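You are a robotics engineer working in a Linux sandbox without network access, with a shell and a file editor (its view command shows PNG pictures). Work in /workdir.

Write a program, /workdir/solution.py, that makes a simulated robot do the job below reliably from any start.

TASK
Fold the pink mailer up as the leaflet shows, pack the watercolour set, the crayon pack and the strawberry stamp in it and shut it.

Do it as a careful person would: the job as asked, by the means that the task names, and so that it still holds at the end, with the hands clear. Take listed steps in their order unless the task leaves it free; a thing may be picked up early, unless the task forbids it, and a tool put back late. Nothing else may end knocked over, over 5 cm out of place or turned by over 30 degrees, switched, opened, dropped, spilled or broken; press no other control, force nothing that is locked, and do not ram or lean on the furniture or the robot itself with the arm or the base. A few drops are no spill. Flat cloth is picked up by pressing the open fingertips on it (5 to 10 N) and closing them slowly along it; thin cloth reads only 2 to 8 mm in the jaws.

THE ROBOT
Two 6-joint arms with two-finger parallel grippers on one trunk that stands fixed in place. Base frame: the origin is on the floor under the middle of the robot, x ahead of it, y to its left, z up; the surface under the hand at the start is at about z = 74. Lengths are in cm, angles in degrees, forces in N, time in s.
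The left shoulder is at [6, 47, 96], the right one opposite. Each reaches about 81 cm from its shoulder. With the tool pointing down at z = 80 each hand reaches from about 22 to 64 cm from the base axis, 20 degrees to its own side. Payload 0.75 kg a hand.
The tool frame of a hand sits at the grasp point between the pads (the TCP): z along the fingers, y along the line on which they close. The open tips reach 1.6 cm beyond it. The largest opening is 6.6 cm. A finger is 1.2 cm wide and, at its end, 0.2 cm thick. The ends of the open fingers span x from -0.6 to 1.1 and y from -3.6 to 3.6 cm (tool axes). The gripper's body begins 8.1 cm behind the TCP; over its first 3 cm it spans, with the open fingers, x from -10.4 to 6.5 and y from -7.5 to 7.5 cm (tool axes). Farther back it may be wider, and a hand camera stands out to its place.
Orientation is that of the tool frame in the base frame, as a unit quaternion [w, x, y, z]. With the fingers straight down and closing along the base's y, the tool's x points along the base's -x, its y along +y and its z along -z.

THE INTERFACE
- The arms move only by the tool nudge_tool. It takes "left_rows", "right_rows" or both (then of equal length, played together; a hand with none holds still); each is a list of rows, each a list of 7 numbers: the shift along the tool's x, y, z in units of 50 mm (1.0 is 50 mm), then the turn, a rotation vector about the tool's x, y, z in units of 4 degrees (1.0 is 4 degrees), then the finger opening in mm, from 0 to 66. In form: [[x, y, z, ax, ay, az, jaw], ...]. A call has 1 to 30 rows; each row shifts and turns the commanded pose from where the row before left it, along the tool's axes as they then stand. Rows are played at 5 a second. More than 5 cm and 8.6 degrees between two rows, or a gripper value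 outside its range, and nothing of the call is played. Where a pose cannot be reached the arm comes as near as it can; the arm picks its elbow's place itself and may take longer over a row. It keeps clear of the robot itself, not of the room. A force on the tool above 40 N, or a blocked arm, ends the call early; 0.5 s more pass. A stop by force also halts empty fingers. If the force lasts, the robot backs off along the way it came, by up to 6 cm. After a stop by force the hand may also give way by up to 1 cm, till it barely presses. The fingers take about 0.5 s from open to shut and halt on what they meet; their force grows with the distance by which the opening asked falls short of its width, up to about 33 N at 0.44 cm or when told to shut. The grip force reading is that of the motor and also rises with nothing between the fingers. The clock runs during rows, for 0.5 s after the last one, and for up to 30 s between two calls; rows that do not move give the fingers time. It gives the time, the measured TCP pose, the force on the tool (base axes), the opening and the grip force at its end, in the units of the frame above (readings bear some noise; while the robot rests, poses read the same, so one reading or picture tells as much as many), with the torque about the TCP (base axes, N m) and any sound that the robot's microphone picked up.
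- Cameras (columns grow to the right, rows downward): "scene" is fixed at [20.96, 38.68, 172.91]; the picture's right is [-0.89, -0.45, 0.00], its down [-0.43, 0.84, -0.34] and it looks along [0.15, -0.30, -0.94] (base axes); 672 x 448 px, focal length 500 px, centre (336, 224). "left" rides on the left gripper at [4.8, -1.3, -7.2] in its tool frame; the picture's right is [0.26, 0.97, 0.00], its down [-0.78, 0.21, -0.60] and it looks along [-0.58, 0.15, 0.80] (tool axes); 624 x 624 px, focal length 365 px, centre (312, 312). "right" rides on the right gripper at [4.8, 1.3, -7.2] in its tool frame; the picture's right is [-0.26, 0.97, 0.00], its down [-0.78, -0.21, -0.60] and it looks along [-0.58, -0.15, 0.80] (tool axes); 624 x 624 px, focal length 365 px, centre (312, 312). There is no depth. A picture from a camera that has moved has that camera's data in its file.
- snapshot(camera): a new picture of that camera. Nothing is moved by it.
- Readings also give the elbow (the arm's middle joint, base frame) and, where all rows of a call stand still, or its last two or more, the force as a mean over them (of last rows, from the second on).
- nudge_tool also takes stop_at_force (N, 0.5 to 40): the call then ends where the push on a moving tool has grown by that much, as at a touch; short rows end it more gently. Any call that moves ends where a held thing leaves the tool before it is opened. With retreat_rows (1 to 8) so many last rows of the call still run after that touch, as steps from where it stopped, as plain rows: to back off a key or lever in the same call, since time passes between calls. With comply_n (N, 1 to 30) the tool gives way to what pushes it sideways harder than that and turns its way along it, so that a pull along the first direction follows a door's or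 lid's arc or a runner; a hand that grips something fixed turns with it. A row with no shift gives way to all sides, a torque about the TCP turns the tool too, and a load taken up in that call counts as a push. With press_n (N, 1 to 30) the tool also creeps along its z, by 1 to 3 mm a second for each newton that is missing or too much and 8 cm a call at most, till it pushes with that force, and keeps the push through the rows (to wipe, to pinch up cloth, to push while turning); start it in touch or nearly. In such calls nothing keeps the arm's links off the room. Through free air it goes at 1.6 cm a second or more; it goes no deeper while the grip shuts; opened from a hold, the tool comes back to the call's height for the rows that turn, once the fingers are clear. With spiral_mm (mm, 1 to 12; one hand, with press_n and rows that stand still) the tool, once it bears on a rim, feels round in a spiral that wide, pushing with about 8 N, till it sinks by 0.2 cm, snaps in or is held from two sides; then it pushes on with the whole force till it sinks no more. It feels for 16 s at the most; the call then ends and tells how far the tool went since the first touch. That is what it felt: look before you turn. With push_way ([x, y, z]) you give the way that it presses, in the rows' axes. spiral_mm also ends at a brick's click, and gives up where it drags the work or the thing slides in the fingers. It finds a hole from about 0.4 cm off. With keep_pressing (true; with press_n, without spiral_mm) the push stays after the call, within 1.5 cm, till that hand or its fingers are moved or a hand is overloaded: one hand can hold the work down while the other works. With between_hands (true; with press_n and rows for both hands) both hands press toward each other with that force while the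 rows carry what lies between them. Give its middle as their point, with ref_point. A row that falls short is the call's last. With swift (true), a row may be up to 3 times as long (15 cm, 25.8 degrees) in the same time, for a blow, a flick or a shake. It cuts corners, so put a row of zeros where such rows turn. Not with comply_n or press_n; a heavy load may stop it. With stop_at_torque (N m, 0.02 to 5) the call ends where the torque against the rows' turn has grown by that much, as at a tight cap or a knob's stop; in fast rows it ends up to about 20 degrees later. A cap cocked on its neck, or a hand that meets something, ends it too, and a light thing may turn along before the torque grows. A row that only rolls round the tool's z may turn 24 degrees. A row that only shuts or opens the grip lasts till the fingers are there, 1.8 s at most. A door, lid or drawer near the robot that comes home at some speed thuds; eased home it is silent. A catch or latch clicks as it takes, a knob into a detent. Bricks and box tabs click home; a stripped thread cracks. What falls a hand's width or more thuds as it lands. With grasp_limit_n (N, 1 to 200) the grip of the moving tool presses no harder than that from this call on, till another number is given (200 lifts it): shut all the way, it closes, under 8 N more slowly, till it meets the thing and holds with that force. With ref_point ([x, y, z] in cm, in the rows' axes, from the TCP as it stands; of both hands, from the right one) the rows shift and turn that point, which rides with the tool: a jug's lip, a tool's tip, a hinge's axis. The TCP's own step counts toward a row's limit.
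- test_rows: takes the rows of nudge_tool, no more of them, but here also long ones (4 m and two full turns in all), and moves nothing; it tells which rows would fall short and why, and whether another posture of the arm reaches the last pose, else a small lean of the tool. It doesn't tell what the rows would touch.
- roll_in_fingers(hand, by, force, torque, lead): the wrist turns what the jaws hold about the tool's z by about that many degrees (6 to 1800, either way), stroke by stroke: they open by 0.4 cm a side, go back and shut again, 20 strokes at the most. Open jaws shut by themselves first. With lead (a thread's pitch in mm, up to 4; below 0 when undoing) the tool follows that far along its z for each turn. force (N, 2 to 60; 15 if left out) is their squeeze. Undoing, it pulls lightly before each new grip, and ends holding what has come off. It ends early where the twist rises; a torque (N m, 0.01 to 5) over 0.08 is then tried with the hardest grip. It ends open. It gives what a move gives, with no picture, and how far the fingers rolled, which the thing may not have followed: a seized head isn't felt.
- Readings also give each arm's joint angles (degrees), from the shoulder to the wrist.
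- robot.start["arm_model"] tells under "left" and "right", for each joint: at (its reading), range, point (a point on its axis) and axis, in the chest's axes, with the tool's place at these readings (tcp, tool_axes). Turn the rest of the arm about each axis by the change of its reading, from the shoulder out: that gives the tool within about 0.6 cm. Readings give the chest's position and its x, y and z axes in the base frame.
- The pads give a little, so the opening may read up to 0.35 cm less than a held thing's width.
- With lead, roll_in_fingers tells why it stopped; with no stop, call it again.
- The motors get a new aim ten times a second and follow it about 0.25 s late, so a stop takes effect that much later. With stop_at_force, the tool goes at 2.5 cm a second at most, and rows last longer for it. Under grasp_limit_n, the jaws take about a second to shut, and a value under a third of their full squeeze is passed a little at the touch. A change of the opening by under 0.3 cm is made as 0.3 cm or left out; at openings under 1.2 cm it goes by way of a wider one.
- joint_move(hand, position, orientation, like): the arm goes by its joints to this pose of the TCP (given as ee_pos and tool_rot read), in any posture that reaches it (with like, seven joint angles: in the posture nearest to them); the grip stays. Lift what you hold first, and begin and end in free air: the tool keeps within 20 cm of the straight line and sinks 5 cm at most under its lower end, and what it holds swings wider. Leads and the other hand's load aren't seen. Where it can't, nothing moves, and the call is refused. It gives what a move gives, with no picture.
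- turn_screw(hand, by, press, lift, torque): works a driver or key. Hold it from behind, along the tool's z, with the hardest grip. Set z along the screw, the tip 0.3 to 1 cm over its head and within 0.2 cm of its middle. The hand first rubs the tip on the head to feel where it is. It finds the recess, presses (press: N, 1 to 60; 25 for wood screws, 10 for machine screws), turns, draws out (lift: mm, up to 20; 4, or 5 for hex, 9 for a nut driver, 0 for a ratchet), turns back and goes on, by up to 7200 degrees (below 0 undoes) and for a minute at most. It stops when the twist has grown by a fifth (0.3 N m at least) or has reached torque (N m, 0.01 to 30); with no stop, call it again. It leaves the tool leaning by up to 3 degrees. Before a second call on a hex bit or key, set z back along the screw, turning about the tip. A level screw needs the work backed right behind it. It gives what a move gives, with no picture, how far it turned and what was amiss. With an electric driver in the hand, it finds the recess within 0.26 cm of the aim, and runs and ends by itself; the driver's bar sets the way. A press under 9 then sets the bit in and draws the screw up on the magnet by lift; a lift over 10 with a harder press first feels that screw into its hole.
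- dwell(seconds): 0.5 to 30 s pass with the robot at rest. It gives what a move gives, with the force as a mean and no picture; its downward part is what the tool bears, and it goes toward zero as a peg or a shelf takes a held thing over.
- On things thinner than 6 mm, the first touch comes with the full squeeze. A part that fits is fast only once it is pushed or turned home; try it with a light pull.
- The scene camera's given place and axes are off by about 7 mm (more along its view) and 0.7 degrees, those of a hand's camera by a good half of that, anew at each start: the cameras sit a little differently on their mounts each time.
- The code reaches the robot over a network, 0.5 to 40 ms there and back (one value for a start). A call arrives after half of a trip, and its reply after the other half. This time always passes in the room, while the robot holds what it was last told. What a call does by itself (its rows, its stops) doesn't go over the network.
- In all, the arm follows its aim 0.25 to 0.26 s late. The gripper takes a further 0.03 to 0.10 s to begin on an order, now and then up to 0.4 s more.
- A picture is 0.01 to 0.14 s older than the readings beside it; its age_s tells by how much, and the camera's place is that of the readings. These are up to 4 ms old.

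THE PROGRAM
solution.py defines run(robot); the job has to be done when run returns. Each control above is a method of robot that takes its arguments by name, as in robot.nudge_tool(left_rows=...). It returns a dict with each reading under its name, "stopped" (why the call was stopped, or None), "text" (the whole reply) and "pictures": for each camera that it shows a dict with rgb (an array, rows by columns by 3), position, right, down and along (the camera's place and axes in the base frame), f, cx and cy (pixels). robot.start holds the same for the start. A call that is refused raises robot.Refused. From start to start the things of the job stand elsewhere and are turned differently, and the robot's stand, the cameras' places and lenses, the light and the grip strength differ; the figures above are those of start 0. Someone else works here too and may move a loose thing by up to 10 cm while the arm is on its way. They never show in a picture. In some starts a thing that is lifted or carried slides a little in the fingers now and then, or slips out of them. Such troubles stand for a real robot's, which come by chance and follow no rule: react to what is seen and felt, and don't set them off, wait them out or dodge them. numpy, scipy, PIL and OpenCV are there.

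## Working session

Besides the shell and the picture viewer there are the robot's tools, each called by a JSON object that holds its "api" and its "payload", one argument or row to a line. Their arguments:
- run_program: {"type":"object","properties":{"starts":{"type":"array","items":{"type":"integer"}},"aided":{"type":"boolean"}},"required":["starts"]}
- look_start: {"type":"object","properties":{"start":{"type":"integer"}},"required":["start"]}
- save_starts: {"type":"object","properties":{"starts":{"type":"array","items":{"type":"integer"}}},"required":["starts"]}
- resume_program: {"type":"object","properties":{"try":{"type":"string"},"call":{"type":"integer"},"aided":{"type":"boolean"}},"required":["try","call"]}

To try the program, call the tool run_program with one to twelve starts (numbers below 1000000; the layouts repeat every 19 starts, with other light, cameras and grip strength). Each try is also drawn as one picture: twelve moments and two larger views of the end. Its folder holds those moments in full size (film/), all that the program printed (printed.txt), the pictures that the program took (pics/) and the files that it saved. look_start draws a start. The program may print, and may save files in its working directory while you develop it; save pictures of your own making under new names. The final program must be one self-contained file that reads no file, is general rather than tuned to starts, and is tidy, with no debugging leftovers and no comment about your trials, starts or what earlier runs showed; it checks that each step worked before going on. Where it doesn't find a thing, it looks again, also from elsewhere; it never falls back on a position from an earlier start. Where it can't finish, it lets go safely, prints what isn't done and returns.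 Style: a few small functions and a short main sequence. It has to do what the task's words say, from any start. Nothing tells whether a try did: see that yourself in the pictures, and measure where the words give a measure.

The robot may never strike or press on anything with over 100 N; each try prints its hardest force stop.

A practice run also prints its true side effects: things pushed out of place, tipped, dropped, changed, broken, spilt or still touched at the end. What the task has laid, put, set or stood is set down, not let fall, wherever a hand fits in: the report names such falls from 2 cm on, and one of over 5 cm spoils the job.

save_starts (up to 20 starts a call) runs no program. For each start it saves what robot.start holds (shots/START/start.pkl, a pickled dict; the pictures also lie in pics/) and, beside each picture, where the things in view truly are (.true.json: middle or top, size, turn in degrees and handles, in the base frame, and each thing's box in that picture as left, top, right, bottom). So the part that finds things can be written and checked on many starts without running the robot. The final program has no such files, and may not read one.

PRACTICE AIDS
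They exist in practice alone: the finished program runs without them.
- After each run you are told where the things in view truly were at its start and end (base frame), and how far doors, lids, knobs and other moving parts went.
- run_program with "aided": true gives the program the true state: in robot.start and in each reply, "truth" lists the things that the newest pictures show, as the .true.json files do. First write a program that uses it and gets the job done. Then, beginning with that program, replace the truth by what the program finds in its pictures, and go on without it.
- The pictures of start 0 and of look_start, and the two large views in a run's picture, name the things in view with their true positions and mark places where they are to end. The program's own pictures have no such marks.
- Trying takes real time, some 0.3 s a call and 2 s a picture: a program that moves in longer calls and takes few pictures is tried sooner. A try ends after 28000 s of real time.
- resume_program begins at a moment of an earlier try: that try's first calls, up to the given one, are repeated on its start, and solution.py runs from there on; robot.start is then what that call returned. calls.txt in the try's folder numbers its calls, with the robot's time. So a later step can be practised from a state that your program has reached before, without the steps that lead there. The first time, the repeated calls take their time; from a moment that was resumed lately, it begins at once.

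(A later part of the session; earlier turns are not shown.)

```bash
cd /workdir; ls; ls src dev runs; wc -l src/*.py dev/*.py; cat src/a_head.py src/b_arm.py
```

```text
__pycache__
build.sh
dev
last.sh
pics
runs
shots
solution.py
src
start0
dev:
all.py
devlib.py
e1.py
e2.py
e3.py
e4.py
e5.py
e6.py
e7.py
e8.py
fit0.py
fit1.py
fit2.py
fitA.py
fitB.py
geo1.py
kin.py
lib0.py
maps.py
mont.py
ortho.py

runs:
002_start0
003_start0
004_start11
005_start5
006_start5
007_start5
008_start5
009_start5
010_start5
011_start5
012_start5
013_start5
014_start5
015_start5
016_start5
017_start11
017_start12
017_start18
017_start5
018_start5
019_start5
020_start5
021_start5
022_start5

src:
a_head.py
b_arm.py
c_vision.py
d_setup.py
   61 src/a_head.py
  171 src/b_arm.py
  275 src/c_vision.py
   58 src/d_setup.py
  670 dev/all.py
  105 dev/devlib.py
   10 dev/e1.py
   17 dev/e2.py
   28 dev/e3.py
   21 dev/e4.py
   23 dev/e5.py
   21 dev/e6.py
   22 dev/e7.py
   25 dev/e8.py
   76 dev/fit0.py
   19 dev/fit1.py
   46 dev/fit2.py
   19 dev/fitA.py
   16 dev/fitB.py
   32 dev/geo1.py
   25 dev/kin.py
   17 dev/lib0.py
   17 dev/maps.py
   17 dev/mont.py
   15 dev/ortho.py
 1806 total
"""Fold the pink mailer, pack the three things from the board in it and shut it.

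Lengths are in cm and angles in degrees. The mailer's frame has its origin on the table under the middle of the
bottom panel, u (first axis) toward the lid, v to the left and w up.
"""
import cv2
import numpy as np
from scipy.ndimage import map_coordinates
from scipy.optimize import least_squares
from scipy.spatial.transform import Rotation

X, Y, Z = np.eye(3)
SIDE = {"left": 1, "right": -1}
TABLE = 74.0


class Trouble(Exception):
    """A step did not work."""


def vec(*values):
    return np.array(values, float)


def unit(v):
    return np.asarray(v, float) / np.linalg.norm(v)


def sin(angle):
    return np.sin(np.radians(angle))


def cos(angle):
    return np.cos(np.radians(angle))


def wrap(angle, period=360.0):
    return (angle + period / 2) % period - period / 2


def rot(axis, angle):
    """Rotation matrix about a unit axis."""
    x, y, z = axis
    k = np.array([[0, -z, y], [z, 0, -x], [-y, x, 0]])
    return np.eye(3) + sin(angle) * k + (1 - cos(angle)) * k @ k


def from_rotvec(v):
    return Rotation.from_rotvec(v, degrees=True).as_matrix()


def to_rotvec(matrix):
    return Rotation.from_matrix(matrix).as_rotvec(degrees=True)


def axes(z, y):
    """Tool axes with the fingers along z, closing as nearly along y as possible."""
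    z = unit(z)
    y = unit(y - z * np.dot(y, z))
    return np.column_stack([np.cross(y, z), y, z])


# ---------------------------------------------------------------- arms

UPPER_ARM, ELBOW_BEND, FOREARM, WRIST_TO_TCP = 30.59, 11.23, 30.0, 19.98
WRIST_AXES = np.array([[0, 0, 1], [0, 1, 0], [-1, 0, 0.0]])
JOINT_LOW, JOINT_HIGH = vec(-60, -60, 20, -150, 8, -167), vec(120, 67, 160, 150, 122, 167)
OPEN, SHUT = 66.0, 0.0
LOG = []  #DEV


def forward(side, q):
    """TCP position and tool axes at these six joint angles."""
    turn = rot(Z, -side * q[0])
    p = vec(6, 47 * side, 96) + turn @ rot(Y, q[1] + ELBOW_BEND) @ Z * UPPER_ARM
    turn = turn @ rot(Y, q[1] + q[2] - 90)
    p = p + turn[:, 0] * FOREARM
    turn = turn @ rot(X, -side * q[3]) @ rot(Y, q[4]) @ rot(X, -side * q[5])
    return p + turn[:, 0] * WRIST_TO_TCP, turn @ WRIST_AXES


def inverse(side, p, tool):
    """Joint angles for a TCP pose, or None where it is out of reach."""
    w = p - tool[:, 2] * WRIST_TO_TCP - vec(6, 47 * side, 96)
    d = np.linalg.norm(w)
    if not 10 < d < UPPER_ARM + FOREARM - 0.01:
        return None
    heading = np.degrees(np.arctan2(w[1], w[0]))
    shoulder = np.degrees(np.arctan2(np.hypot(w[0], w[1]), w[2])
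                          - np.arccos((d * d + UPPER_ARM ** 2 - FOREARM ** 2) / (2 * d * UPPER_ARM)))
    elbow = 180 - np.degrees(np.arccos((UPPER_ARM ** 2 + FOREARM ** 2 - d * d) / (2 * UPPER_ARM * FOREARM)))
    m = (rot(Z, heading) @ rot(Y, shoulder + elbow - 90)).T @ tool @ WRIST_AXES.T
    roll, pitch, spin = np.degrees([np.arctan2(m[1, 0], -m[2, 0]), np.arccos(np.clip(m[0, 0], -1, 1)),
                                    np.arctan2(m[0, 1], m[0, 2])])
    return vec(-side * heading, shoulder - ELBOW_BEND, elbow + ELBOW_BEND, -side * roll, pitch, -side * spin)


def lag(side, q, way):
    """How far each joint stays behind its command, by weight and by friction, having last moved that way."""
    p, tool = forward(side, q)
    reach = np.linalg.norm((p - 14 * tool[:, 2])[:2] - (6, 47 * side))
    return vec(0.18, 0.0245 * reach, 0.55, 0.15, 0.25, 0.2) * way - vec(0, 0.031 * reach, 0.3, 0, 0, 0)


class Arm:
    """One arm: its calibration, where it is meant to be and what it was last told."""

    def __init__(self, name, reading):
        self.name, self.side = name, SIDE[name]
        self.offset = np.zeros(6)  # true joint angles minus read ones
        self.mount = np.zeros(6)  # shift and turn of the camera on its mount
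        self.sag = np.zeros(3)  # commanded place minus the one reached, apart from friction
        self.jaw = OPEN
        self.update(reading)
        self.restart()

    def restart(self):
        """Carry on from where the arm stands."""
        self.aim = self.drive = self.read.copy()
        self.trail = np.zeros(6)  # -1 to 1: the way each joint last moved
        self.told = forward(self.side, self.read)

    def update(self, reading):
        self.read = np.delete(reading[self.name + "_joint angles"], 2)
        self.width = reading[self.name + "_grip_width"]
        self.force = np.array(reading[self.name + "_force"])

    def pose(self):
        """Where the TCP truly is."""
        return forward(self.side, self.read + self.offset)

    def goal(self):
        """Where the TCP is meant to be."""
        return forward(self.side, self.aim + self.offset)

    def learn(self):
        self.sag = np.clip(self.sag + self.goal()[0] - self.pose()[0], -1, 1)
        print("   learn", self.name, self.sag.round(2))  #DEV

    def joints(self, p, tool):
        """The joint readings at which the TCP truly has this pose, or None."""
        q = inverse(self.side, p, tool)
        if q is None:
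            return None
        q = q - self.offset
        return q if np.all((q > JOINT_LOW) & (q < JOINT_HIGH)) else None

    def row(self, q, jaw):
        """The row that takes the arm on to the joint readings q, with its friction made up for."""
        p, tool = forward(self.side, q)
        drive = inverse(self.side, p + self.sag, tool)
        drive = q if drive is None or np.abs(drive - q).max() > 20 else drive
        self.trail = np.clip(self.trail + (drive - self.drive) / 0.25, -1, 1)
        self.aim, self.drive, self.jaw = q, drive, jaw
        p, tool = forward(self.side, drive + lag(self.side, drive, self.trail))
        p0, tool0 = self.told
        shift, swing = p - p0, to_rotvec(tool0.T @ tool)
        share = 1 / max(1, np.linalg.norm(shift) / 4.9, np.linalg.norm(swing) / 8.4)
        self.told = p0 + shift * share, tool0 @ from_rotvec(swing * share)
        return [float(x) for x in (*tool0.T @ shift * share / 5, *swing * share / 4, jaw)]

    def line(self, poses, step, turn):
        """Joint readings and openings, row by row, along straight lines through (position, axes, opening) poses."""
        (p0, tool0), jaw0, last, track = self.goal(), self.jaw, self.aim, []
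        for p, tool, jaw in poses:
            swing = to_rotvec(tool0.T @ tool)
            n = int(max(np.linalg.norm(p - p0) / step, np.linalg.norm(swing) / turn, abs(jaw - jaw0) / 16)) + 1
            for t in np.arange(1, n + 1) / n:
                q = self.joints(p0 + (p - p0) * t, tool0 @ from_rotvec(swing * t))
                if q is None or np.abs(q - last).max() > 40:
                    raise Trouble(f"the {self.name} hand can't reach {np.round(p, 1)}")
                track.append((q, jaw0 + (jaw - jaw0) * t))
                last = q
            p0, tool0, jaw0 = p, tool, jaw
        return track

    def sweep(self, q, jaw):
        """Joint readings and openings, row by row, on the way to q by the joints."""
        poses = [forward(self.side, self.aim + (q - self.aim) * t) for t in np.linspace(0, 1, 13)]
        n = 12 * max(max(np.linalg.norm(b[0] - a[0]) / 2.8, np.linalg.norm(to_rotvec(a[1].T @ b[1])) / 6.0)
                     for a, b in zip(poses, poses[1:]))
        return [(self.aim + (q - self.aim) * t, jaw) for t in np.linspace(0, 1, int(n) + 2)[1:]]


class Rig:
    """The robot with both arms and the scene camera's calibration."""

    def __init__(self, robot):
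        self.robot = robot
        self.left, self.right = self.arms = [Arm(name, robot.start) for name in SIDE]
        self.scene_mount = np.zeros(6)
        for arm in self.arms:
            self.align(arm)

    def play(self, tracks, **options):
        """Play {arm: track} together. Tells whether every row was played."""
        n = max(len(track) for track in tracks.values())
        tracks = {arm: track + track[-1:] * (n - len(track)) for arm, track in tracks.items()}
        for i in range(0, n, 30):
            rows = {arm.name + "_rows": [arm.row(*step) for step in track[i:i + 30]] for arm, track in tracks.items()}
            reply = self.robot.nudge_tool(**rows, **options)
            self.update(reply)
            for a in tracks: LOG.append((a.name, inverse(a.side, *a.told), a.read, a.aim, a.drive, a.trail, a.force, reply["time_s"]))  #DEV
            short = [arm for arm in tracks if reply["stopped"] or f"{arm.name} hand out of reach" in reply["text"]]
            for arm in short:
                print("SHORT", arm.name, reply["stopped"], [l for l in reply["text"].split("\n") if "reach" in l])  #DEV
                arm.restart()
            if short:
                return False
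        return True

    def update(self, reply):
        self.reply = reply
        for arm in self.arms:
            arm.update(reply)

    def move(self, arm, *poses, step=1.0, turn=4.0, **options):
        return self.play({arm: arm.line(poses, step, turn)}, **options)

    def approach(self, arm, *poses, **options):
        """Move in free air and learn from where the hand comes to rest."""
        self.move(arm, *poses, **options)
        arm.learn()

    def align(self, arm):
        """In free air: name the present pose outright, so that later rows add to a command that is known."""
        p, tool = forward(arm.side, arm.read)
        told = p, tool
        self.update(self.robot.joint_move(hand=arm.name, position=p.tolist(), like=np.insert(arm.read, 2, 0).tolist(),
                                          orientation=np.roll(Rotation.from_matrix(tool).as_quat(), 1).tolist()))
        arm.restart()
        arm.told = told
```

```bash
cd /workdir; cat src/c_vision.py src/d_setup.py
```

```text
# ---------------------------------------------------------------- the mailer's shape

CARD = 0.3  # thickness
HALF_DEPTH, HALF_WIDTH, HEIGHT = 6.65, 10.83, 6.8


def mirrored(half):
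    return half + [(u, -v) for u, v in reversed(half)]


def panel_table():
    """name: (parent, point on its crease, crease axis for folding up, outline in the flat blank)."""
    panels = {
        "base": (None, (0, 0), X, mirrored([(-6.65, 10.83), (6.65, 10.83)])),
        "front": ("base", (-6.65, 0), Y, mirrored([(-13.3, 1.2), (-13.3, 10.5), (-6.65, 10.5)]) + [(-12.4, 0)]),
        "back": ("base", (6.65, 0), -Y, mirrored([(6.65, 10.5), (13.45, 10.5)])),
        "lid": ("back", (13.45, 0), -Y, mirrored([(13.45, 9.7), (26.15, 9.7)])),
        "tuck": ("lid", (26.15, 0), -Y, mirrored([(26.15, 9.23), (30.5, 9.23), (31.9, 8.65), (32.5, 7.27)])),
    }
    ear = [(6.85, 10.5), (6.9, 16.65), (11.77, 16.65), (13.07, 14.1), (13.25, 10.5)]
    wing = [(13.6, 9.7), (14.5, 11.97), (15.95, 13.5), (17.8, 14.8), (19.3, 15.53), (23.7, 15.53), (25.7, 9.7)]
    for s in (1, -1):
        for name, parent, v, outline in (
                ("front ear", "front", 10.5, [(-u, v) for u, v in ear]),
                ("back ear", "back", 10.5, ear),
                ("wing", "lid", 9.7, wing),
                ("outer", "base", 10.83, [(-6.7, 10.83), (-6.7, 17.65), (6.7, 17.65), (6.7, 10.83)]),
                ("top", ("outer", s), 17.65, [(-6.4, 17.65), (-6.4, 18.34), (6.4, 18.34), (6.4, 17.65)]),
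                ("inner", ("top", s), 18.34, [(-6.35, 18.34), (-6.1, 24.87), (6.1, 24.87), (6.35, 18.34)])):
            panels[name, s] = (parent, (0, s * v), s * X, [(a, s * b) for a, b in outline])
    return {name: (parent, vec(*point, CARD / 2), axis, np.array([(u, v, CARD / 2) for u, v in outline]))
            for name, (parent, point, axis, outline) in panels.items()}


PANELS = panel_table()
SLOTS = [np.array([(u + a, v + b, CARD / 2) for a, b in ((-1.35, -0.2), (1.35, -0.2), (1.35, 0.2), (-1.35, 0.2))])
         for u in (-3.4, 3.4) for v in (-10.14, 10.14)]


class Mailer:
    """Where the mailer lies and how far each crease is folded."""

    def __init__(self, x, y, yaw):
        self.state = {"x": x, "y": y, "yaw": yaw, **{name: 0.0 for name in PANELS}}

    def frame(self):
        return vec(self.state["x"], self.state["y"], TABLE), rot(Z, self.state["yaw"])

    def placements(self):
        """name: (turn, shift) that take a panel from the flat blank to the base frame."""
        origin, turn = self.frame()
        placed = {None: (turn, origin)}
        for name, (parent, point, axis, _) in PANELS.items():
            turn, shift = placed[parent]
            fold = turn @ rot(axis, self.state[name])
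            placed[name] = fold, shift + turn @ point - fold @ point
        return placed

    def outlines(self):
        """The corners of the panels, then those of the slots."""
        placed = self.placements()
        shapes = [(name, panel[3]) for name, panel in PANELS.items()] + [("base", slot) for slot in SLOTS]
        return [outline @ placed[name][0].T + placed[name][1] for name, outline in shapes]

    def edge_points(self):
        corners = np.vstack(self.outlines())
        return corners[EDGE_FROM] + (corners[EDGE_TO] - corners[EDGE_FROM]) * EDGE_SHARE[:, None]


def edge_samples(spacing=0.6):
    """For points spread along all edges: the corners they lie between and how far along."""
    samples, first = [], 0
    for outline in Mailer(0, 0, 0).outlines():
        for i, j in zip(range(len(outline)), np.roll(range(len(outline)), -1)):
            n = int(np.linalg.norm(outline[j] - outline[i]) / spacing)
            samples += [(first + i, first + j, (k + 0.5) / n) for k in range(n if n > 1 else 0)]
        first += len(outline)
    return (np.array(column) for column in zip(*samples))


EDGE_FROM, EDGE_TO, EDGE_SHARE = edge_samples()


# ---------------------------------------------------------------- pictures

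CAMERA_PLACE = vec(4.82, -1.27, -7.22)  # of the left hand, in its tool frame; the right one is mirrored
CAMERA_AXES = axes(vec(-0.578, 0.152, 0.802), vec(-0.775, 0.204, -0.597))


class View:
    """A picture, and the calibrated camera that took it."""

    def __init__(self, rig, arm=None):
        name = arm.name if arm else "scene"
        reply = rig.robot.snapshot(camera=name)
        picture = reply["pictures"][name]
        rig.truth = reply.get("truth")  #DEV
        self.rig, self.arm, self.rgb, self.f = rig, arm, picture["rgb"], picture["f"]
        self.centre = vec(picture["cx"], picture["cy"]) - 0.5
        self.given = np.array(picture["position"]), axes(picture["along"], np.array(picture["down"]))
        self.read = arm.read.copy() if arm else None
        self.aim()

    def aim(self):
        """Work out the camera's true place and axes from the present calibration."""
        if self.arm:
            mirror = vec(1, self.arm.side, 1)
            p, tool = forward(self.arm.side, self.read + self.arm.offset)
            self.place = p + tool @ (CAMERA_PLACE * mirror + self.arm.mount[:3])
            self.axes = tool @ from_rotvec(self.arm.mount[3:]) @ (
                CAMERA_AXES * mirror[:, None] * vec(self.arm.side, 1, 1))
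        else:
            self.place = self.given[0] + self.rig.scene_mount[:3]
            self.axes = from_rotvec(self.rig.scene_mount[3:]) @ self.given[1]

    def depth(self, points):
        return (points - self.place) @ self.axes[:, 2]

    def project(self, points):
        seen = (points - self.place) @ self.axes
        return seen[..., :2] / np.maximum(seen[..., 2:], 0.5) * self.f + self.centre

    def colours(self):
        """How pink each pixel is (below 0: the blue table), and whether it shows something other than the robot."""
        r, g, b = cv2.split(cv2.GaussianBlur(self.rgb.astype(np.float32), (0, 0), 0.8))
        pink = np.minimum(r - g, r + b - 2 * g + 10) / (r + g + b + 60)
        return pink, (r + g + b > 330) | (b - r > 0.09 * (r + g + b) + 12) | (pink > 0.075) & (r - g > 20)

    def plan(self, image, height, middle, reach, scale):
        """An image of this view as seen from above on a level plane: rows along x, columns along y."""
        ticks = np.arange(-reach * scale, reach * scale + 1) / scale
        x, y = np.meshgrid(ticks + middle[0], ticks + middle[1], indexing="ij")
        points = np.stack([x, y, np.full_like(x, height)], -1)
        pixels = np.where(self.depth(points)[..., None] > 1, self.project(points), -9).astype(np.float32)
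        return cv2.remap(image, pixels[..., 0], pixels[..., 1], cv2.INTER_LINEAR)

    def silhouette(self, mailer):
        mask = np.zeros(self.rgb.shape[:2], np.uint8)
        for i, outline in enumerate(mailer.outlines()):
            if self.depth(outline).min() > 0.5 or i < len(PANELS):
                corners = np.clip(self.project(in_front(outline, self)), -3e3, 3e3)
                if len(corners) > 2 and (i < len(PANELS) or not mailer.state["front"]):
                    cv2.fillPoly(mask, [np.round(corners * 8).astype(np.int32)], int(i < len(PANELS)), shift=3)
        return mask


def in_front(outline, view, near=2.0):
    """The part of a polygon that lies in front of the camera."""
    kept, depth = [], view.depth(outline) - near
    for a, b, da, db in zip(outline, np.roll(outline, -1, 0), depth, np.roll(depth, -1)):
        if da > 0:
            kept.append(a)
        if da * db < 0:
            kept.append(a + (b - a) * da / (da - db))
    return np.reshape(kept, (-1, 3))


def sample(image, pixels):
    return map_coordinates(image, [pixels[..., 1], pixels[..., 0]], order=1, output=np.float32)


def match_edges(view, mailer, reach):
    """Seek the mailer's outline within `reach` pixels of where it is expected: (samples, pixels, normals)."""
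    corners, points = np.vstack(mailer.outlines()), mailer.edge_points()
    pixels = view.project(points)
    along = view.project(points + (corners[EDGE_TO] - corners[EDGE_FROM]) * 0.01) - pixels
    normals = along[:, ::-1] * vec(1, -1) / (np.linalg.norm(along, axis=1, keepdims=True) + 1e-9)
    mask = view.silhouette(mailer)
    sides = sample(mask, pixels - 2 * normals) - sample(mask, pixels + 2 * normals)
    inside = np.all((pixels > 4) & (pixels < np.array(mask.shape[::-1]) - 5), axis=1)
    index = np.flatnonzero((np.abs(sides) > 0.7) & inside & (view.depth(points) > 3))
    normals = normals[index] * np.sign(sides[index])[:, None]
    steps = np.arange(-reach - 4, reach + 5)
    lines = pixels[index, None] + normals[:, None] * steps[:, None]
    pink, clear = (sample(image, lines) for image in view.colours())
    fits = (pink[:, 1:-7] > 0.045) & (clear[:, 1:-7] > 0.9) & (
        (pink[:, 7:-1] < 0.02) & (clear[:, 7:-1] > 0.9) | (pink[:, 6:-2] < 0.0) & (clear[:, 6:-2] > 0.9))
    drop = (pink[:, 2:-6] + pink[:, 3:-5] - pink[:, 5:-3] - pink[:, 6:-2]) / 2
    score = drop * fits / (1 + (steps[4:-4] / reach) ** 2)
    best, rows = np.clip(score.argmax(1), 1, 2 * reach - 1), np.arange(len(index))
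    before, at, after = (np.maximum(drop[rows, best + k], 0) for k in (-1, 0, 1))
    shift = steps[4:-4][best] + (after - before) / (before + at + after + 1e-9)
    found = score.max(1) > 0.03
    return index[found], (pixels[index] + normals * shift[:, None])[found], normals[found]


def fit_edges(views, mailer, start, spread, apply, reaches, extra=lambda: ()):
    """Adjust values, which `apply` puts into effect, till the outline matches. Gives the pixel errors left."""
    values = start
    for reach in reaches:
        apply(values)
        matches = [match_edges(view, mailer, reach) for view in views]

        def errors(trial):
            apply(trial)
            points = mailer.edge_points()
            return np.concatenate([((view.project(points[index]) - pixels) * normals).sum(1)
                                   for view, (index, pixels, normals) in zip(views, matches)])

        def cost(trial):
            e = errors(trial) / max(reach / 5, 1)
            return np.r_[np.sign(e) * np.sqrt(np.log1p(e * e)), (trial - start) / spread * 2, extra()]

        values = least_squares(cost, values, x_scale=spread, max_nfev=8).x
    return errors(values)


def fit_mailer(views, mailer, spread, reaches=(30, 18, 10, 6, 4)):
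    """Refine those entries of the mailer's state that `spread` names, each uncertain by about that much."""
    def apply(values):
        mailer.state.update(zip(spread, values))

    start = vec(*(mailer.state[name] for name in spread))
    return fit_edges(views, mailer, start, vec(*spread.values()), apply, reaches)


def find_blank(view):
    """Match the flat blank's shape against the pink in the scene picture."""
    scale, middle, reach = 2, (38, 5), 70
    pink, clear = view.colours()
    votes = view.plan(np.where(pink > 0.05, 1, -1).astype(np.float32) * clear, TABLE, middle, reach, scale)
    best = (0, None)
    for yaw in range(-180, 180, 3):
        shape = np.zeros((72 * scale + 1,) * 2, np.float32)
        for outline in Mailer(36, 36, yaw).outlines()[:len(PANELS)]:
            cv2.fillPoly(shape, [np.round(outline[:, 1::-1] * scale).astype(np.int32)], 1)
        shape = 2 * shape - cv2.dilate(shape, np.ones((9, 9)))
        _, score, _, (column, row) = cv2.minMaxLoc(cv2.matchTemplate(votes, shape, cv2.TM_CCORR))
        if score > best[0]:
            best = score, Mailer(middle[0] - reach + row / scale + 36, middle[1] - reach + column / scale + 36, yaw)
    return best[1] if best[0] > 600 * scale ** 2 else None


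FINGERTIPS = np.array([[0.82, -3.3, 1.6], [0.82, 3.3, 1.6]])  # the corners next to the camera, with open jaws


def find_fingertips(views):
    """The pixels of both fingertips: the fingers are what stays dark in all of one hand's pictures."""
    dark = cv2.GaussianBlur(np.max([view.rgb for view in views], axis=(0, 3)), (0, 0), 0.8) < 120
    rows, columns = np.nonzero(dark)
    pixels, side, found = np.c_[columns, rows].astype(float), views[0].arm.side, []
    for tip, way in zip(expected_fingertips(views[0])[::side], (vec(0.7 * side, -0.7), vec(-0.15 * side, -1))):
        near = pixels[np.linalg.norm(pixels - tip, axis=1) < 70]
        found.append(near[np.argsort(near @ way)[-3:]].mean(0) + way if len(near) > 3 else tip)
    return np.array(found[::side])


def expected_fingertips(view):
    p, tool = forward(view.arm.side, view.read + view.arm.offset)
    return view.project(p + FINGERTIPS @ tool.T)


def calibrate(rig, mailer, views):
    """Fit the joints' offsets, the cameras' mounts and the blank's place to pictures of the flat blank."""
    own = [[view for view in views if view.arm is arm] for arm in rig.arms]
    tips = [find_fingertips(group) for group in own]

    def apply(values):
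        mailer.state.update(zip(("x", "y", "yaw"), values))
        (rig.scene_mount, rig.left.offset, rig.left.mount, rig.right.offset,
         rig.right.mount) = values[3:].reshape(5, 6).copy()
        for view in views:
            view.aim()

    def tip_errors():
        return np.ravel([expected_fingertips(group[0]) - pixels for group, pixels in zip(own, tips)]) * 1.5

    start = np.r_[[mailer.state[name] for name in ("x", "y", "yaw")], np.zeros(30)]
    spread = np.r_[3, 3, 3, [0.7] * 6, [0.8, 0.6, 0.6, 3, 2, 4, *[0.35] * 6] * 2]
    errors = fit_edges(views, mailer, start, spread, apply, (70, 50, 35, 20, 10, 6, 4), tip_errors)
    print("calib", len(errors), np.median(np.abs(errors)).round(2), np.mean(np.abs(errors) < 1.5).round(2), "tips", (tip_errors() / 1.5).round(1), [round(mailer.state[k], 2) for k in ("x", "y", "yaw")])  #DEV
    print(" scene", rig.scene_mount.round(2), "\n", *[(a.offset.round(2), a.mount.round(2)) for a in rig.arms])  #DEV
    return len(errors) > 600 and np.median(np.abs(errors)) < 1.0


# ---------------------------------------------------------------- getting ready

PARKED = vec(8, 12, 78, 0, 90, 8)  # joint readings with the hand up and out of the scene camera's way


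def park(rig, *arms):
    rig.play({arm: arm.sweep(PARKED, arm.jaw) for arm in arms or rig.arms})


def leaning(heading, lean):
    """The direction of fingers that lean this far from straight down, the tips leading toward `heading`."""
    return vec(cos(heading) * sin(lean), sin(heading) * sin(lean), -cos(lean))


def viewpoint(arm, target, heading, lean, facing, distance):
    """Joint readings at which the hand's camera, turned toward `facing`, looks at the target; or None."""
    tool = axes(leaning(heading, lean), rot(Z, facing) @ Y)
    mirror = vec(1, arm.side, 1)
    p = target - tool @ (CAMERA_AXES[:, 2] * mirror * distance + CAMERA_PLACE * mirror)
    return arm.joints(p, tool) if p[2] > TABLE + 8 and min(p[0], p[0] - 14 * tool[0, 2]) > 30 else None


def survey(rig, arm, mailer, count=7):
    """Pictures of the flat blank from postures that differ as much as possible."""
    origin, turn = mailer.frame()
    target = origin + turn @ vec(6, 0, 0)
    options = [viewpoint(arm, target, heading, lean, facing, distance)
               for heading in range(0, 360, 45) for lean in (10, 25, 40) for facing in range(0, 360, 30)
               for distance in (24, 30, 36)]
    options = np.array([q for q in options if q is not None and abs(q[3]) < 60 and 30 < q[4] and abs(q[5]) < 150
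                        and (forward(arm.side, q)[1] @ CAMERA_AXES[:, 2])[2] < -0.75 and forward(arm.side, q)[0][0] < 50])
    weight = vec(2, 1, 1, 1.5, 1, 0.5)
    chosen = [options[np.argmin(np.abs((options - options.mean(0)) * weight).sum(1))]]
    while len(chosen) < count:
        chosen.append(options[np.argmax(np.min([np.linalg.norm((options - q) * weight, axis=1) for q in chosen], 0))])
    views = []
    for q in sorted(chosen, key=lambda q: q[5]):
        rig.play({arm: arm.sweep(q, OPEN)})
        views.append(View(rig, arm))
    park(rig, arm)
    return views


def get_ready(rig):
    """Find the blank and calibrate arms and cameras on it."""
    park(rig)
    scene = View(rig)
    mailer = find_blank(scene)
    if mailer is None:
        raise Trouble("the flat mailer isn't in view")
    fit_mailer([scene], mailer, {"x": 2, "y": 2, "yaw": 3}, (8, 4))
    views = [scene] + survey(rig, rig.left, mailer) + survey(rig, rig.right, mailer)
    rig.views = views  #DEV
    if not calibrate(rig, mailer, views):
        raise Trouble("the cameras' pictures don't agree")
    return mailer
```

```bash
cd /workdir; cat dev/devlib.py; cat dev/e8.py; cat build.sh
```

```text
import pickle, os, sys, time
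np.set_printoptions(precision=2, suppress=True, linewidth=200)
class Counted:
    def __init__(self, robot, n=0):
        self._r, self.n, self.start, self.Refused = robot, n, robot.start, robot.Refused
    def __getattr__(self, name):
        f = getattr(self._r, name)
        def g(**k):
            self.n += 1
            return f(**k)
        return g
def checkpoint(tag, rig, mailer, **extra):
    d = dict(arms=[dict(a.__dict__) for a in rig.arms], rig={k: v for k, v in rig.__dict__.items() if k not in ('robot', 'left', 'right', 'arms', 'views', 'reply')}, mailer=dict(mailer.__dict__), n=rig.robot.n, extra=extra)
    pickle.dump(d, open(f'ck_{tag}.pkl', 'wb')); print('CHECKPOINT', tag, 'call', rig.robot.n)
def restore(robot, path):
    d = pickle.load(open(path, 'rb'))
    rig = Rig.__new__(Rig); rig.__dict__.update(d['rig']); rig.robot = Counted(robot, d['n']) if robot else None
    rig.arms = []
    for a in d['arms']:
        arm = Arm.__new__(Arm); arm.__dict__.update(a); rig.arms.append(arm)
    rig.left, rig.right = rig.arms
    m = Mailer(0, 0, 0); m.__dict__.update(d['mailer'])
    return rig, m
def overlay(view, mailer, name=None):
    im = view.rgb.copy()
    for o in mailer.outlines():
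        o = in_front(o, view)
        if len(o) > 2: cv2.polylines(im, [np.round(np.clip(view.project(o), -3e3, 3e3) * 8).astype(np.int32)], True, (0, 255, 0), 1, cv2.LINE_AA, 3)
    if name: cv2.imwrite(name, im[..., ::-1])
    return im
def dump_views(name, views, mailer):
    pickle.dump(([dict({k: v for k, v in v.__dict__.items() if k not in ('rig', 'arm')}, armname=v.arm.name if v.arm else None) for v in views], dict(mailer.state)), open(name, 'wb'))
def load_views(name, rig):
    ds, st = pickle.load(open(name, 'rb')); out = []
    for d in ds:
        v = View.__new__(View); v.__dict__.update(d); v.rig = rig; v.arm = getattr(rig, d['armname']) if d['armname'] else None; out.append(v)
    m = Mailer(0, 0, 0); m.state.update(st)
    return out, m
def short(n):
    w = n.replace('pink mailer', '').split()
    return ''.join(x[0] for x in w).upper() if len(w) > 1 else (w[0] if w else 'box')
def truth(rig, tag='', arm=None):
    v = View(rig, arm)
    T = rig.truth or []
    s = ' '.join(f"{short(t['name'])}={t['now']:.0f}" for t in sorted(T, key=lambda t: t['name']) if 'now' in t and abs(t['now']) > 0.5)
    b = [(t['centre'], round(t['yaw'] + 90, 1), t['tilt']) for t in T if t['name'] == 'pink mailer']
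    print(f'[{tag}] #{rig.robot.n}', s, b)
    return v
def where(rig, mailer, tag=''):
    o, T = mailer.frame()
    print(f'  ({tag})', *[f"{a.name[0]} at {T.T @ (a.pose()[0] - o)} miss {T.T @ (a.pose()[0] - a.goal()[0])} F {a.force} w {a.width}" for a in rig.arms], [l for l in rig.reply['text'].split('\n') if 'sound' in l or 'click' in l or 'heard' in l])
def tip(mailer, point, heading, lean, close, jaw=OPEN, finger=0):
    """pose with a fingertip at point (mailer frame); close = direction of tool y in mailer frame"""
    o, T = mailer.frame()
    tool = T @ axes(leaning(heading, lean), np.array(close, float))
    return o + T @ np.array(point, float) - tool @ vec(0.25, finger * jaw / 20, 1.6), tool, jaw
def hop(rig, arm, pose):
    q = arm.joints(*pose[:2])
    if q is None: raise Trouble(f'unreachable {pose[0]} {inverse(arm.side, *pose[:2])}')
    print('hop', arm.name, q.round(0)); arm.sag = np.zeros(3)
    rig.play({arm: arm.sweep(q, pose[2])})
def tipat(arm, m, finger=0):
    o, T = m.frame(); p, R = arm.pose()
    return T.T @ (p + R @ vec(0.25, finger * arm.width / 2, 1.6) - o)
def relook(rig, m, tag='', arms=(None,), extra={}):
    vs = [truth(rig, tag, a) for a in arms]
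    for t in rig.truth or []:
        if 'now' in t:
            w = t['name'].replace('pink mailer ', '').split(); s = {'left': 1, 'right': -1}.get(w[0])
            key = {'front ear': 'front ear', 'back ear': 'back ear', 'lid wing': 'wing', 'outer wall': 'outer', 'wall top': 'top', 'inner wall': 'inner'}.get(' '.join(w[1:])) if s else None
            key = (key, s) if s else {'front wall': 'front', 'back wall': 'back', 'lid': 'lid'}.get(' '.join(w), 'tuck')
            m.state[key] = t['now']
    e = fit_mailer(vs, m, {'x': 1, 'y': 1, 'yaw': 3, **extra}, (12, 8, 4))
    print('    fit', len(e), np.median(np.abs(e)).round(2), np.round([m.state[k] for k in ('x', 'y', 'yaw', *extra)], 2))
    return vs
def resume(robot, path, n, jaws=None):
    rig, m = restore(robot, path)
    return rig, m
def ang(rig, name, arms=(None,)):
    for a in arms:
        View(rig, a)
        for t in rig.truth or []:
            if t['name'] == 'pink mailer ' + name: return t['now']
def hand(m, point, heading, lean, roll=0, jaw=SHUT, finger=0):
    """roll 0: y level, camera below; roll -90: y upright with +y down. z is that of the lowest corner"""
    o, T = m.frame()
    tool = T @ axes(leaning(heading, lean), rot(Z, heading) @ Y) @ rot(Z, roll)
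    return o + T @ np.array(point, float) - tool @ vec(0.25, finger * jaw / 20, 1.6) + Z * (np.abs(tool[2, :2]) @ (0.6, 0.2)), tool, jaw
def both(rig, poses, step=1.0, turn=4.0):
    return rig.play({a: a.line(p, step, turn) for a, p in poses.items()})
def hops(rig, poses):
    rig.play({a: a.sweep(a.joints(*p[:2]), p[2]) for a, p in poses.items()})
def drag(rig, m, goal, u=10, v=13.5, depth=0.25, lean=30):
    P = lambda a, z: hand(m, (u, v * a.side, z), -70 * a.side - m.state['yaw'], lean)
    hops(rig, {a: P(a, 7) for a in rig.arms})
    both(rig, {a: [P(a, 1.5)] for a in rig.arms})
    both(rig, {a: [P(a, -depth)] for a in rig.arms}, 0.5)
    s0 = vec(*[m.state[k] for k in ('x', 'y', 'yaw')]); d = vec(*goal) - s0
    tracks = {a: [] for a in rig.arms}
    for t in np.linspace(0, 1, int(np.abs(d * (1, 1, 0.4)).max() / 0.8) + 2):
        m.state.update(zip(('x', 'y', 'yaw'), s0 + d * t))
        for a in rig.arms: tracks[a].append((a.joints(*P(a, -depth)[:2]), SHUT))
    rig.play(tracks); where(rig, m, 'dragged')
    both(rig, {a: [P(a, 4)] for a in rig.arms})
def run(robot):
    rig, m = restore(robot, '/workdir/runs/018_start5/ck_A.pkl')
    L, R = rig.arms
    H = lambda z: hand(m, (-2, -3, z), 90, 30, 0, 45)
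    G = lambda z: hand(m, (19.5, -7, z), 45, 45, 0, 0)
    rig.move(R, H(3), G(3), G(1), step=2); rig.move(R, G(-0.7), step=0.5); where(rig, m, 'hold')
    u, h, e, lean = 20.5, 9.7, 15.53, 15
    S = lambda v, z, j=OPEN: hand(m, (u, e + v, z), -90, lean, -90, j, 1)
    A = lambda a, c: S((e - h - c) * cos(a) - (e - h), (e - h - c) * sin(a) - 0.1)
    hop(rig, L, S(1.5, 6))
    rig.approach(L, S(0.8, 1.2)); relook(rig, m, 'near')
    rig.move(L, S(0.7, -.2), S(-1.2, -.2), step=0.4); print(tipat(L, m, 1), L.force)
    rig.move(L, *[A(*x) for x in ((5, 1.5), (15, 1.8), (30, 2.0), (50, 2.2))], step=0.7); print(tipat(L, m, 1), L.force); truth(rig, 'lifted', L)
    rig.robot.dwell(seconds=3)
    rig.move(L, A(40, -0.5), A(20, -1), S(1.5, 3)); truth(rig, 'released', L)
    rig.move(R, G(3), H(3), H(1), step=2); rig.move(R, H(-0.5), step=0.5); relook(rig, m, 'held')
    checkpoint('lifted', rig, m)
    S = lambda v, z, j=OPEN: hand(m, (21, v, z), -90, 50, -90, j, 1)
    rig.move(L, S(17, 1.2, SHUT), S(16.8, 0.15, SHUT), S(14, 0.15, SHUT), step=0.8); print(tipat(L, m, 1), L.force); truth(rig, 'under')
    A = lambda a, r, v, heading, lean: hand(m, (6.65 + r * cos(a), v, r * sin(a)), heading, lean, -90)
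    for w in ((10, 14, 12, -95, 50), (20, 13, 10, -110, 55), (35, 10, 8.5, -125, 55), (50, 7.5, 7.5, -135, 55), (70, 6, 7, -145, 55), (90, 6, 7, -145, 55), (110, 6, 7, -145, 50), (125, 6, 7, -145, 50), (138, 6, 7, -145, 50)):
        rig.move(L, A(*w), step=0.8); print(tipat(L, m), L.force); truth(rig, str(w[0]))
    rig.update(rig.robot.dwell(seconds=10))
    rig.move(L, A(110, 6, 7, -145, 50), A(80, 6, 7, -145, 55), A(50, 8, 10, -145, 55), A(45, 12, 20, -125, 55)); truth(rig, 'free'); truth(rig, 'free', L)
    checkpoint('back', rig, m)
#!/bin/bash
# usage: build.sh exp.py  (dev build)   |  build.sh final
cd /workdir
if [ "$1" = final ]; then cat src/*.py | grep -v '#DEV$' > solution.py; else cat src/*.py dev/devlib.py $1 > solution.py; fi
cat src/*.py dev/devlib.py > dev/all.py
python3 -m py_compile solution.py
```

View /workdir/start0/pics/000_scene.png

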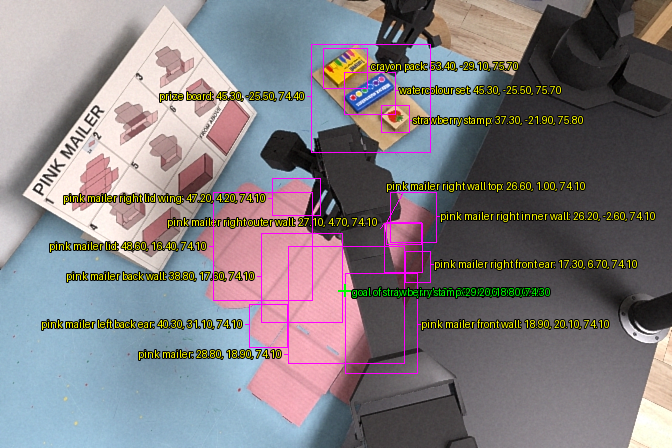

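```bash
cd /workdir; ls runs/022_start5 runs/022_start5/pics | head -60; cat runs/022_start5/printed.txt; cat shots/5/pics/000_scene.true.json | head -c 3000
```

```text
runs/022_start5:
calls.txt
ck_back.pkl
ck_lifted.pkl
film
film.png
pics
printed.txt
solution.py

runs/022_start5/pics:
068_scene.json
068_scene.png
071_left.json
071_left.png
075_left.json
075_left.png
079_scene.json
079_scene.png
081_scene.json
081_scene.png
083_scene.json
083_scene.png
085_scene.json
085_scene.png
087_scene.json
087_scene.png
089_scene.json
089_scene.png
091_scene.json
091_scene.png
093_scene.json
093_scene.png
095_scene.json
095_scene.png
097_scene.json
097_scene.png
099_scene.json
099_scene.png
103_scene.json
103_scene.png
104_left.json
104_left.png
  (hold) l at [ 8.16 15.86  5.82] miss [-0.18  0.13  0.01] F [ 3.9 -1.8 -6.1] w 0.0 r at [19.2  -7.46  1.78] miss [0.38 0.22 0.75] F [-11.9 -11.1  11. ] w 0.0 []
hop left [19. 32. 91. 16. 52. 15.]
   learn left [ 0.05  0.05 -0.12]
[near] #49  [([32.1, 10.8, 74.2], 8.0, 0)]
    fit 190 0.06 [31.82 10.39  7.9 ]
[20.9 15.  -0. ] [-12.2  10.9   7.5]
[20.62 11.91  2.78] [-2.2  1.7 -8.1]
[lifted] #52 LLW=1 [([32.1, 9.3, 74.2], 8.0, 0)]
[released] #55 LLW=1 [([32.1, 9.3, 74.2], 8.0, 0)]
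[held] #58 LLW=1 [([32.3, 9.8, 74.1], 8.0, 0)]
    fit 209 0.05 [32.02  9.4   7.21]
CHECKPOINT lifted call 58
[21.16 14.02  0.32] [-10.7   2.6   7. ]
[under] #60  [([32.4, 9.8, 74.1], 6.0, 0)]
[20.42 11.93  2.5 ] [-2.9  0.6 -6.7]
[10] #62  [([32.4, 9.9, 74.1], 6.0, 0)]
[18.91  9.97  4.45] [-14.1   2.1   5. ]
[20] #64  [([32.4, 9.9, 74.1], 6.0, 0)]
[14.76  8.4   5.69] [-14.4   3.4   4.1]
[35] #66  [([32.4, 9.9, 74.1], 6.0, 0)]
[11.47  7.49  5.73] [-14.4   4.1   5.1]
[50] #68  [([32.4, 9.9, 74.1], 6.0, 0)]
[8.73 6.95 5.65] [-13.1   5.4   3.9]
[70] #70  [([32.4, 9.9, 74.1], 6.0, 0)]
[6.58 7.   6.07] [14.4 -5.7 -7.2]
[90] #72  [([32.4, 9.9, 74.1], 6.0, 0)]
[4.51 7.08 5.79] [12.8 -6.1 -7.1]
[110] #74  [([32.4, 9.9, 74.1], 6.0, 0)]
[3.21 7.   4.99] [12.4 -4.7 -6.8]
[125] #76  [([32.4, 9.9, 74.1], 6.0, 0)]
[2.2  7.02 4.15] [ 9.8 -4.1 -2.7]
[138] #78  [([32.4, 10.0, 74.1], 6.0, 0)]
[free] #81  [([32.5, 10.0, 74.1], 6.0, 0)]
[free] #82  [([32.5, 10.0, 74.1], 6.0, 0)]
CHECKPOINT back call 82
{"time_s": 0.0, "things": [{"name": "pink mailer", "centre": [31.0, 2.2, 74.1], "size": [21.6, 13.3, 0.3], "yaw": -102.0, "tilt": 0, "foot_top_z": [74.0, 74.3], "box": [308, 264, 410, 360]}, {"name": "watercolour set", "centre": [52.5, -29.1, 75.7], "size": [11.0, 5.0, 1.6], "yaw": -86.0, "tilt": 0, "foot_top_z": [74.9, 76.5], "box": [380, 138, 428, 181]}, {"name": "pink mailer inside", "top": [31.4, 2.2, 74.3], "size": [17.2, 10.6], "yaw": -102.0}, {"name": "crayon pack", "centre": [43.7, -30.0, 75.7], "size": [9.2, 5.4, 1.7], "yaw": -81.0, "tilt": 0, "foot_top_z": [74.9, 76.6], "box": [409, 163, 453, 206]}, {"name": "strawberry stamp", "centre": [61.2, -28.2, 75.8], "size": [4.5, 4.5, 1.8], "yaw": -79.0, "tilt": 0, "foot_top_z": [74.9, 76.7], "box": [365, 121, 392, 147]}, {"name": "pink mailer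 back wall", "centre": [40.9, 0.1, 74.1], "moves": "turns", "axis": [-0.21, -0.98, 0.0], "pivot": [37.5, 0.8, 74.1], "now": -0.0, "shut_open": [90.0, 0.0], "box": [283, 241, 383, 291]}, {"name": "pink mailer left outer wall", "centre": [34.1, 16.2, 74.1], "moves": "turns", "axis": [0.98, -0.21, 0.0], "pivot": [33.3, 12.8, 74.1], "now": 0.0, "shut_open": [90.0, 0.0], "box": [265, 307, 318, 372]}, {"name": "pink mailer left back ear", "centre": [43.6, 13.3, 74.1], "handles": [[43.7, 15.8, 74.1]], "moves": "turns", "axis": [0.98, -0.21, 0.0], "pivot": [43.2, 10.3, 74.1], "now": 0.0, "shut_open": [90.0, 0.0], "box": [261, 276, 290, 312]}, {"name": "pink mailer front wall", "centre": [21.2, 4.4, 74.1], "moves": "turns", "axis": [0.21, 0.98, 0.0], "pivot": [24.5, 3.7, 74.1], "now": 0.0, "shut_open": [90.0, 0.0], "box": [320, 319, 417, 390]}, {"name": "pink mailer left wall top", "centre": [34.8, 19.8, 74.1], "moves": "turns", "axis": [0.98, -0.21, 0.0], "pivot": [34.8, 19.5, 74.1], "now": 0.0, "shut_open": [90.0, 0.0], "box": [263, 317, 274, 342]}, {"name": "pink mailer lid", "centre": [50.5, -2.0, 74.1], "moves": "turns", "axis": [-0.21, -0.98, 0.0], "pivot": [44.2, -0.6, 74.1], "now": 0.0, "shut_open": [90.0, 0.0], "box": [265, 192, 359, 274]}, {"name": "pink mailer right outer wall", "centre": [28.0, -11.7, 74.1], "moves": "turns", "axis": [-0.98, 0.21, 0.0], "pivot": [28.7, -8.3, 74.1], "now": 0.0, "shut_open": [90.0, 0.0], "box": [384, 252, 439, 318]}, {"name": "pink mailer right back ear", "centre": [37.9, -13.1, 74.1], "handles": [[36.9, -15.4, 74.1]], "moves": "turns", "axis": [-0.98, 0.21, 0.0], "pivot": [38.7, -10.2, 74.1], "now": 0.0, "shut_open": [90.0, 0.0], "box": [370, 234, 406, 264]}, {"name": "pink mailer left front ear", "centre": [24.2, 17.5, 74.1], "handles":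 [[25.1, 19.8, 74.1]], "moves": "turns", "axis": [0.98, -0.21, 0.0], "pivot": [23.4, 14.6, 74.1], "now": -0.0, "shut_open": [90.0, 0.0], "box": [294, 361, 332, 395]}, {"name": "pink mailer left lid wing", "centre": [53.2, 10.0, 74.1], "handles": [[55.1, 12.1, 74.1]], "moves": "turns", "axis": [0.98, -0.21, 0.0], "pivot": [52.4, 7.5, 74.1], "now": 0.0, "shut_open": [90.0, 0.0], "box": [246
```

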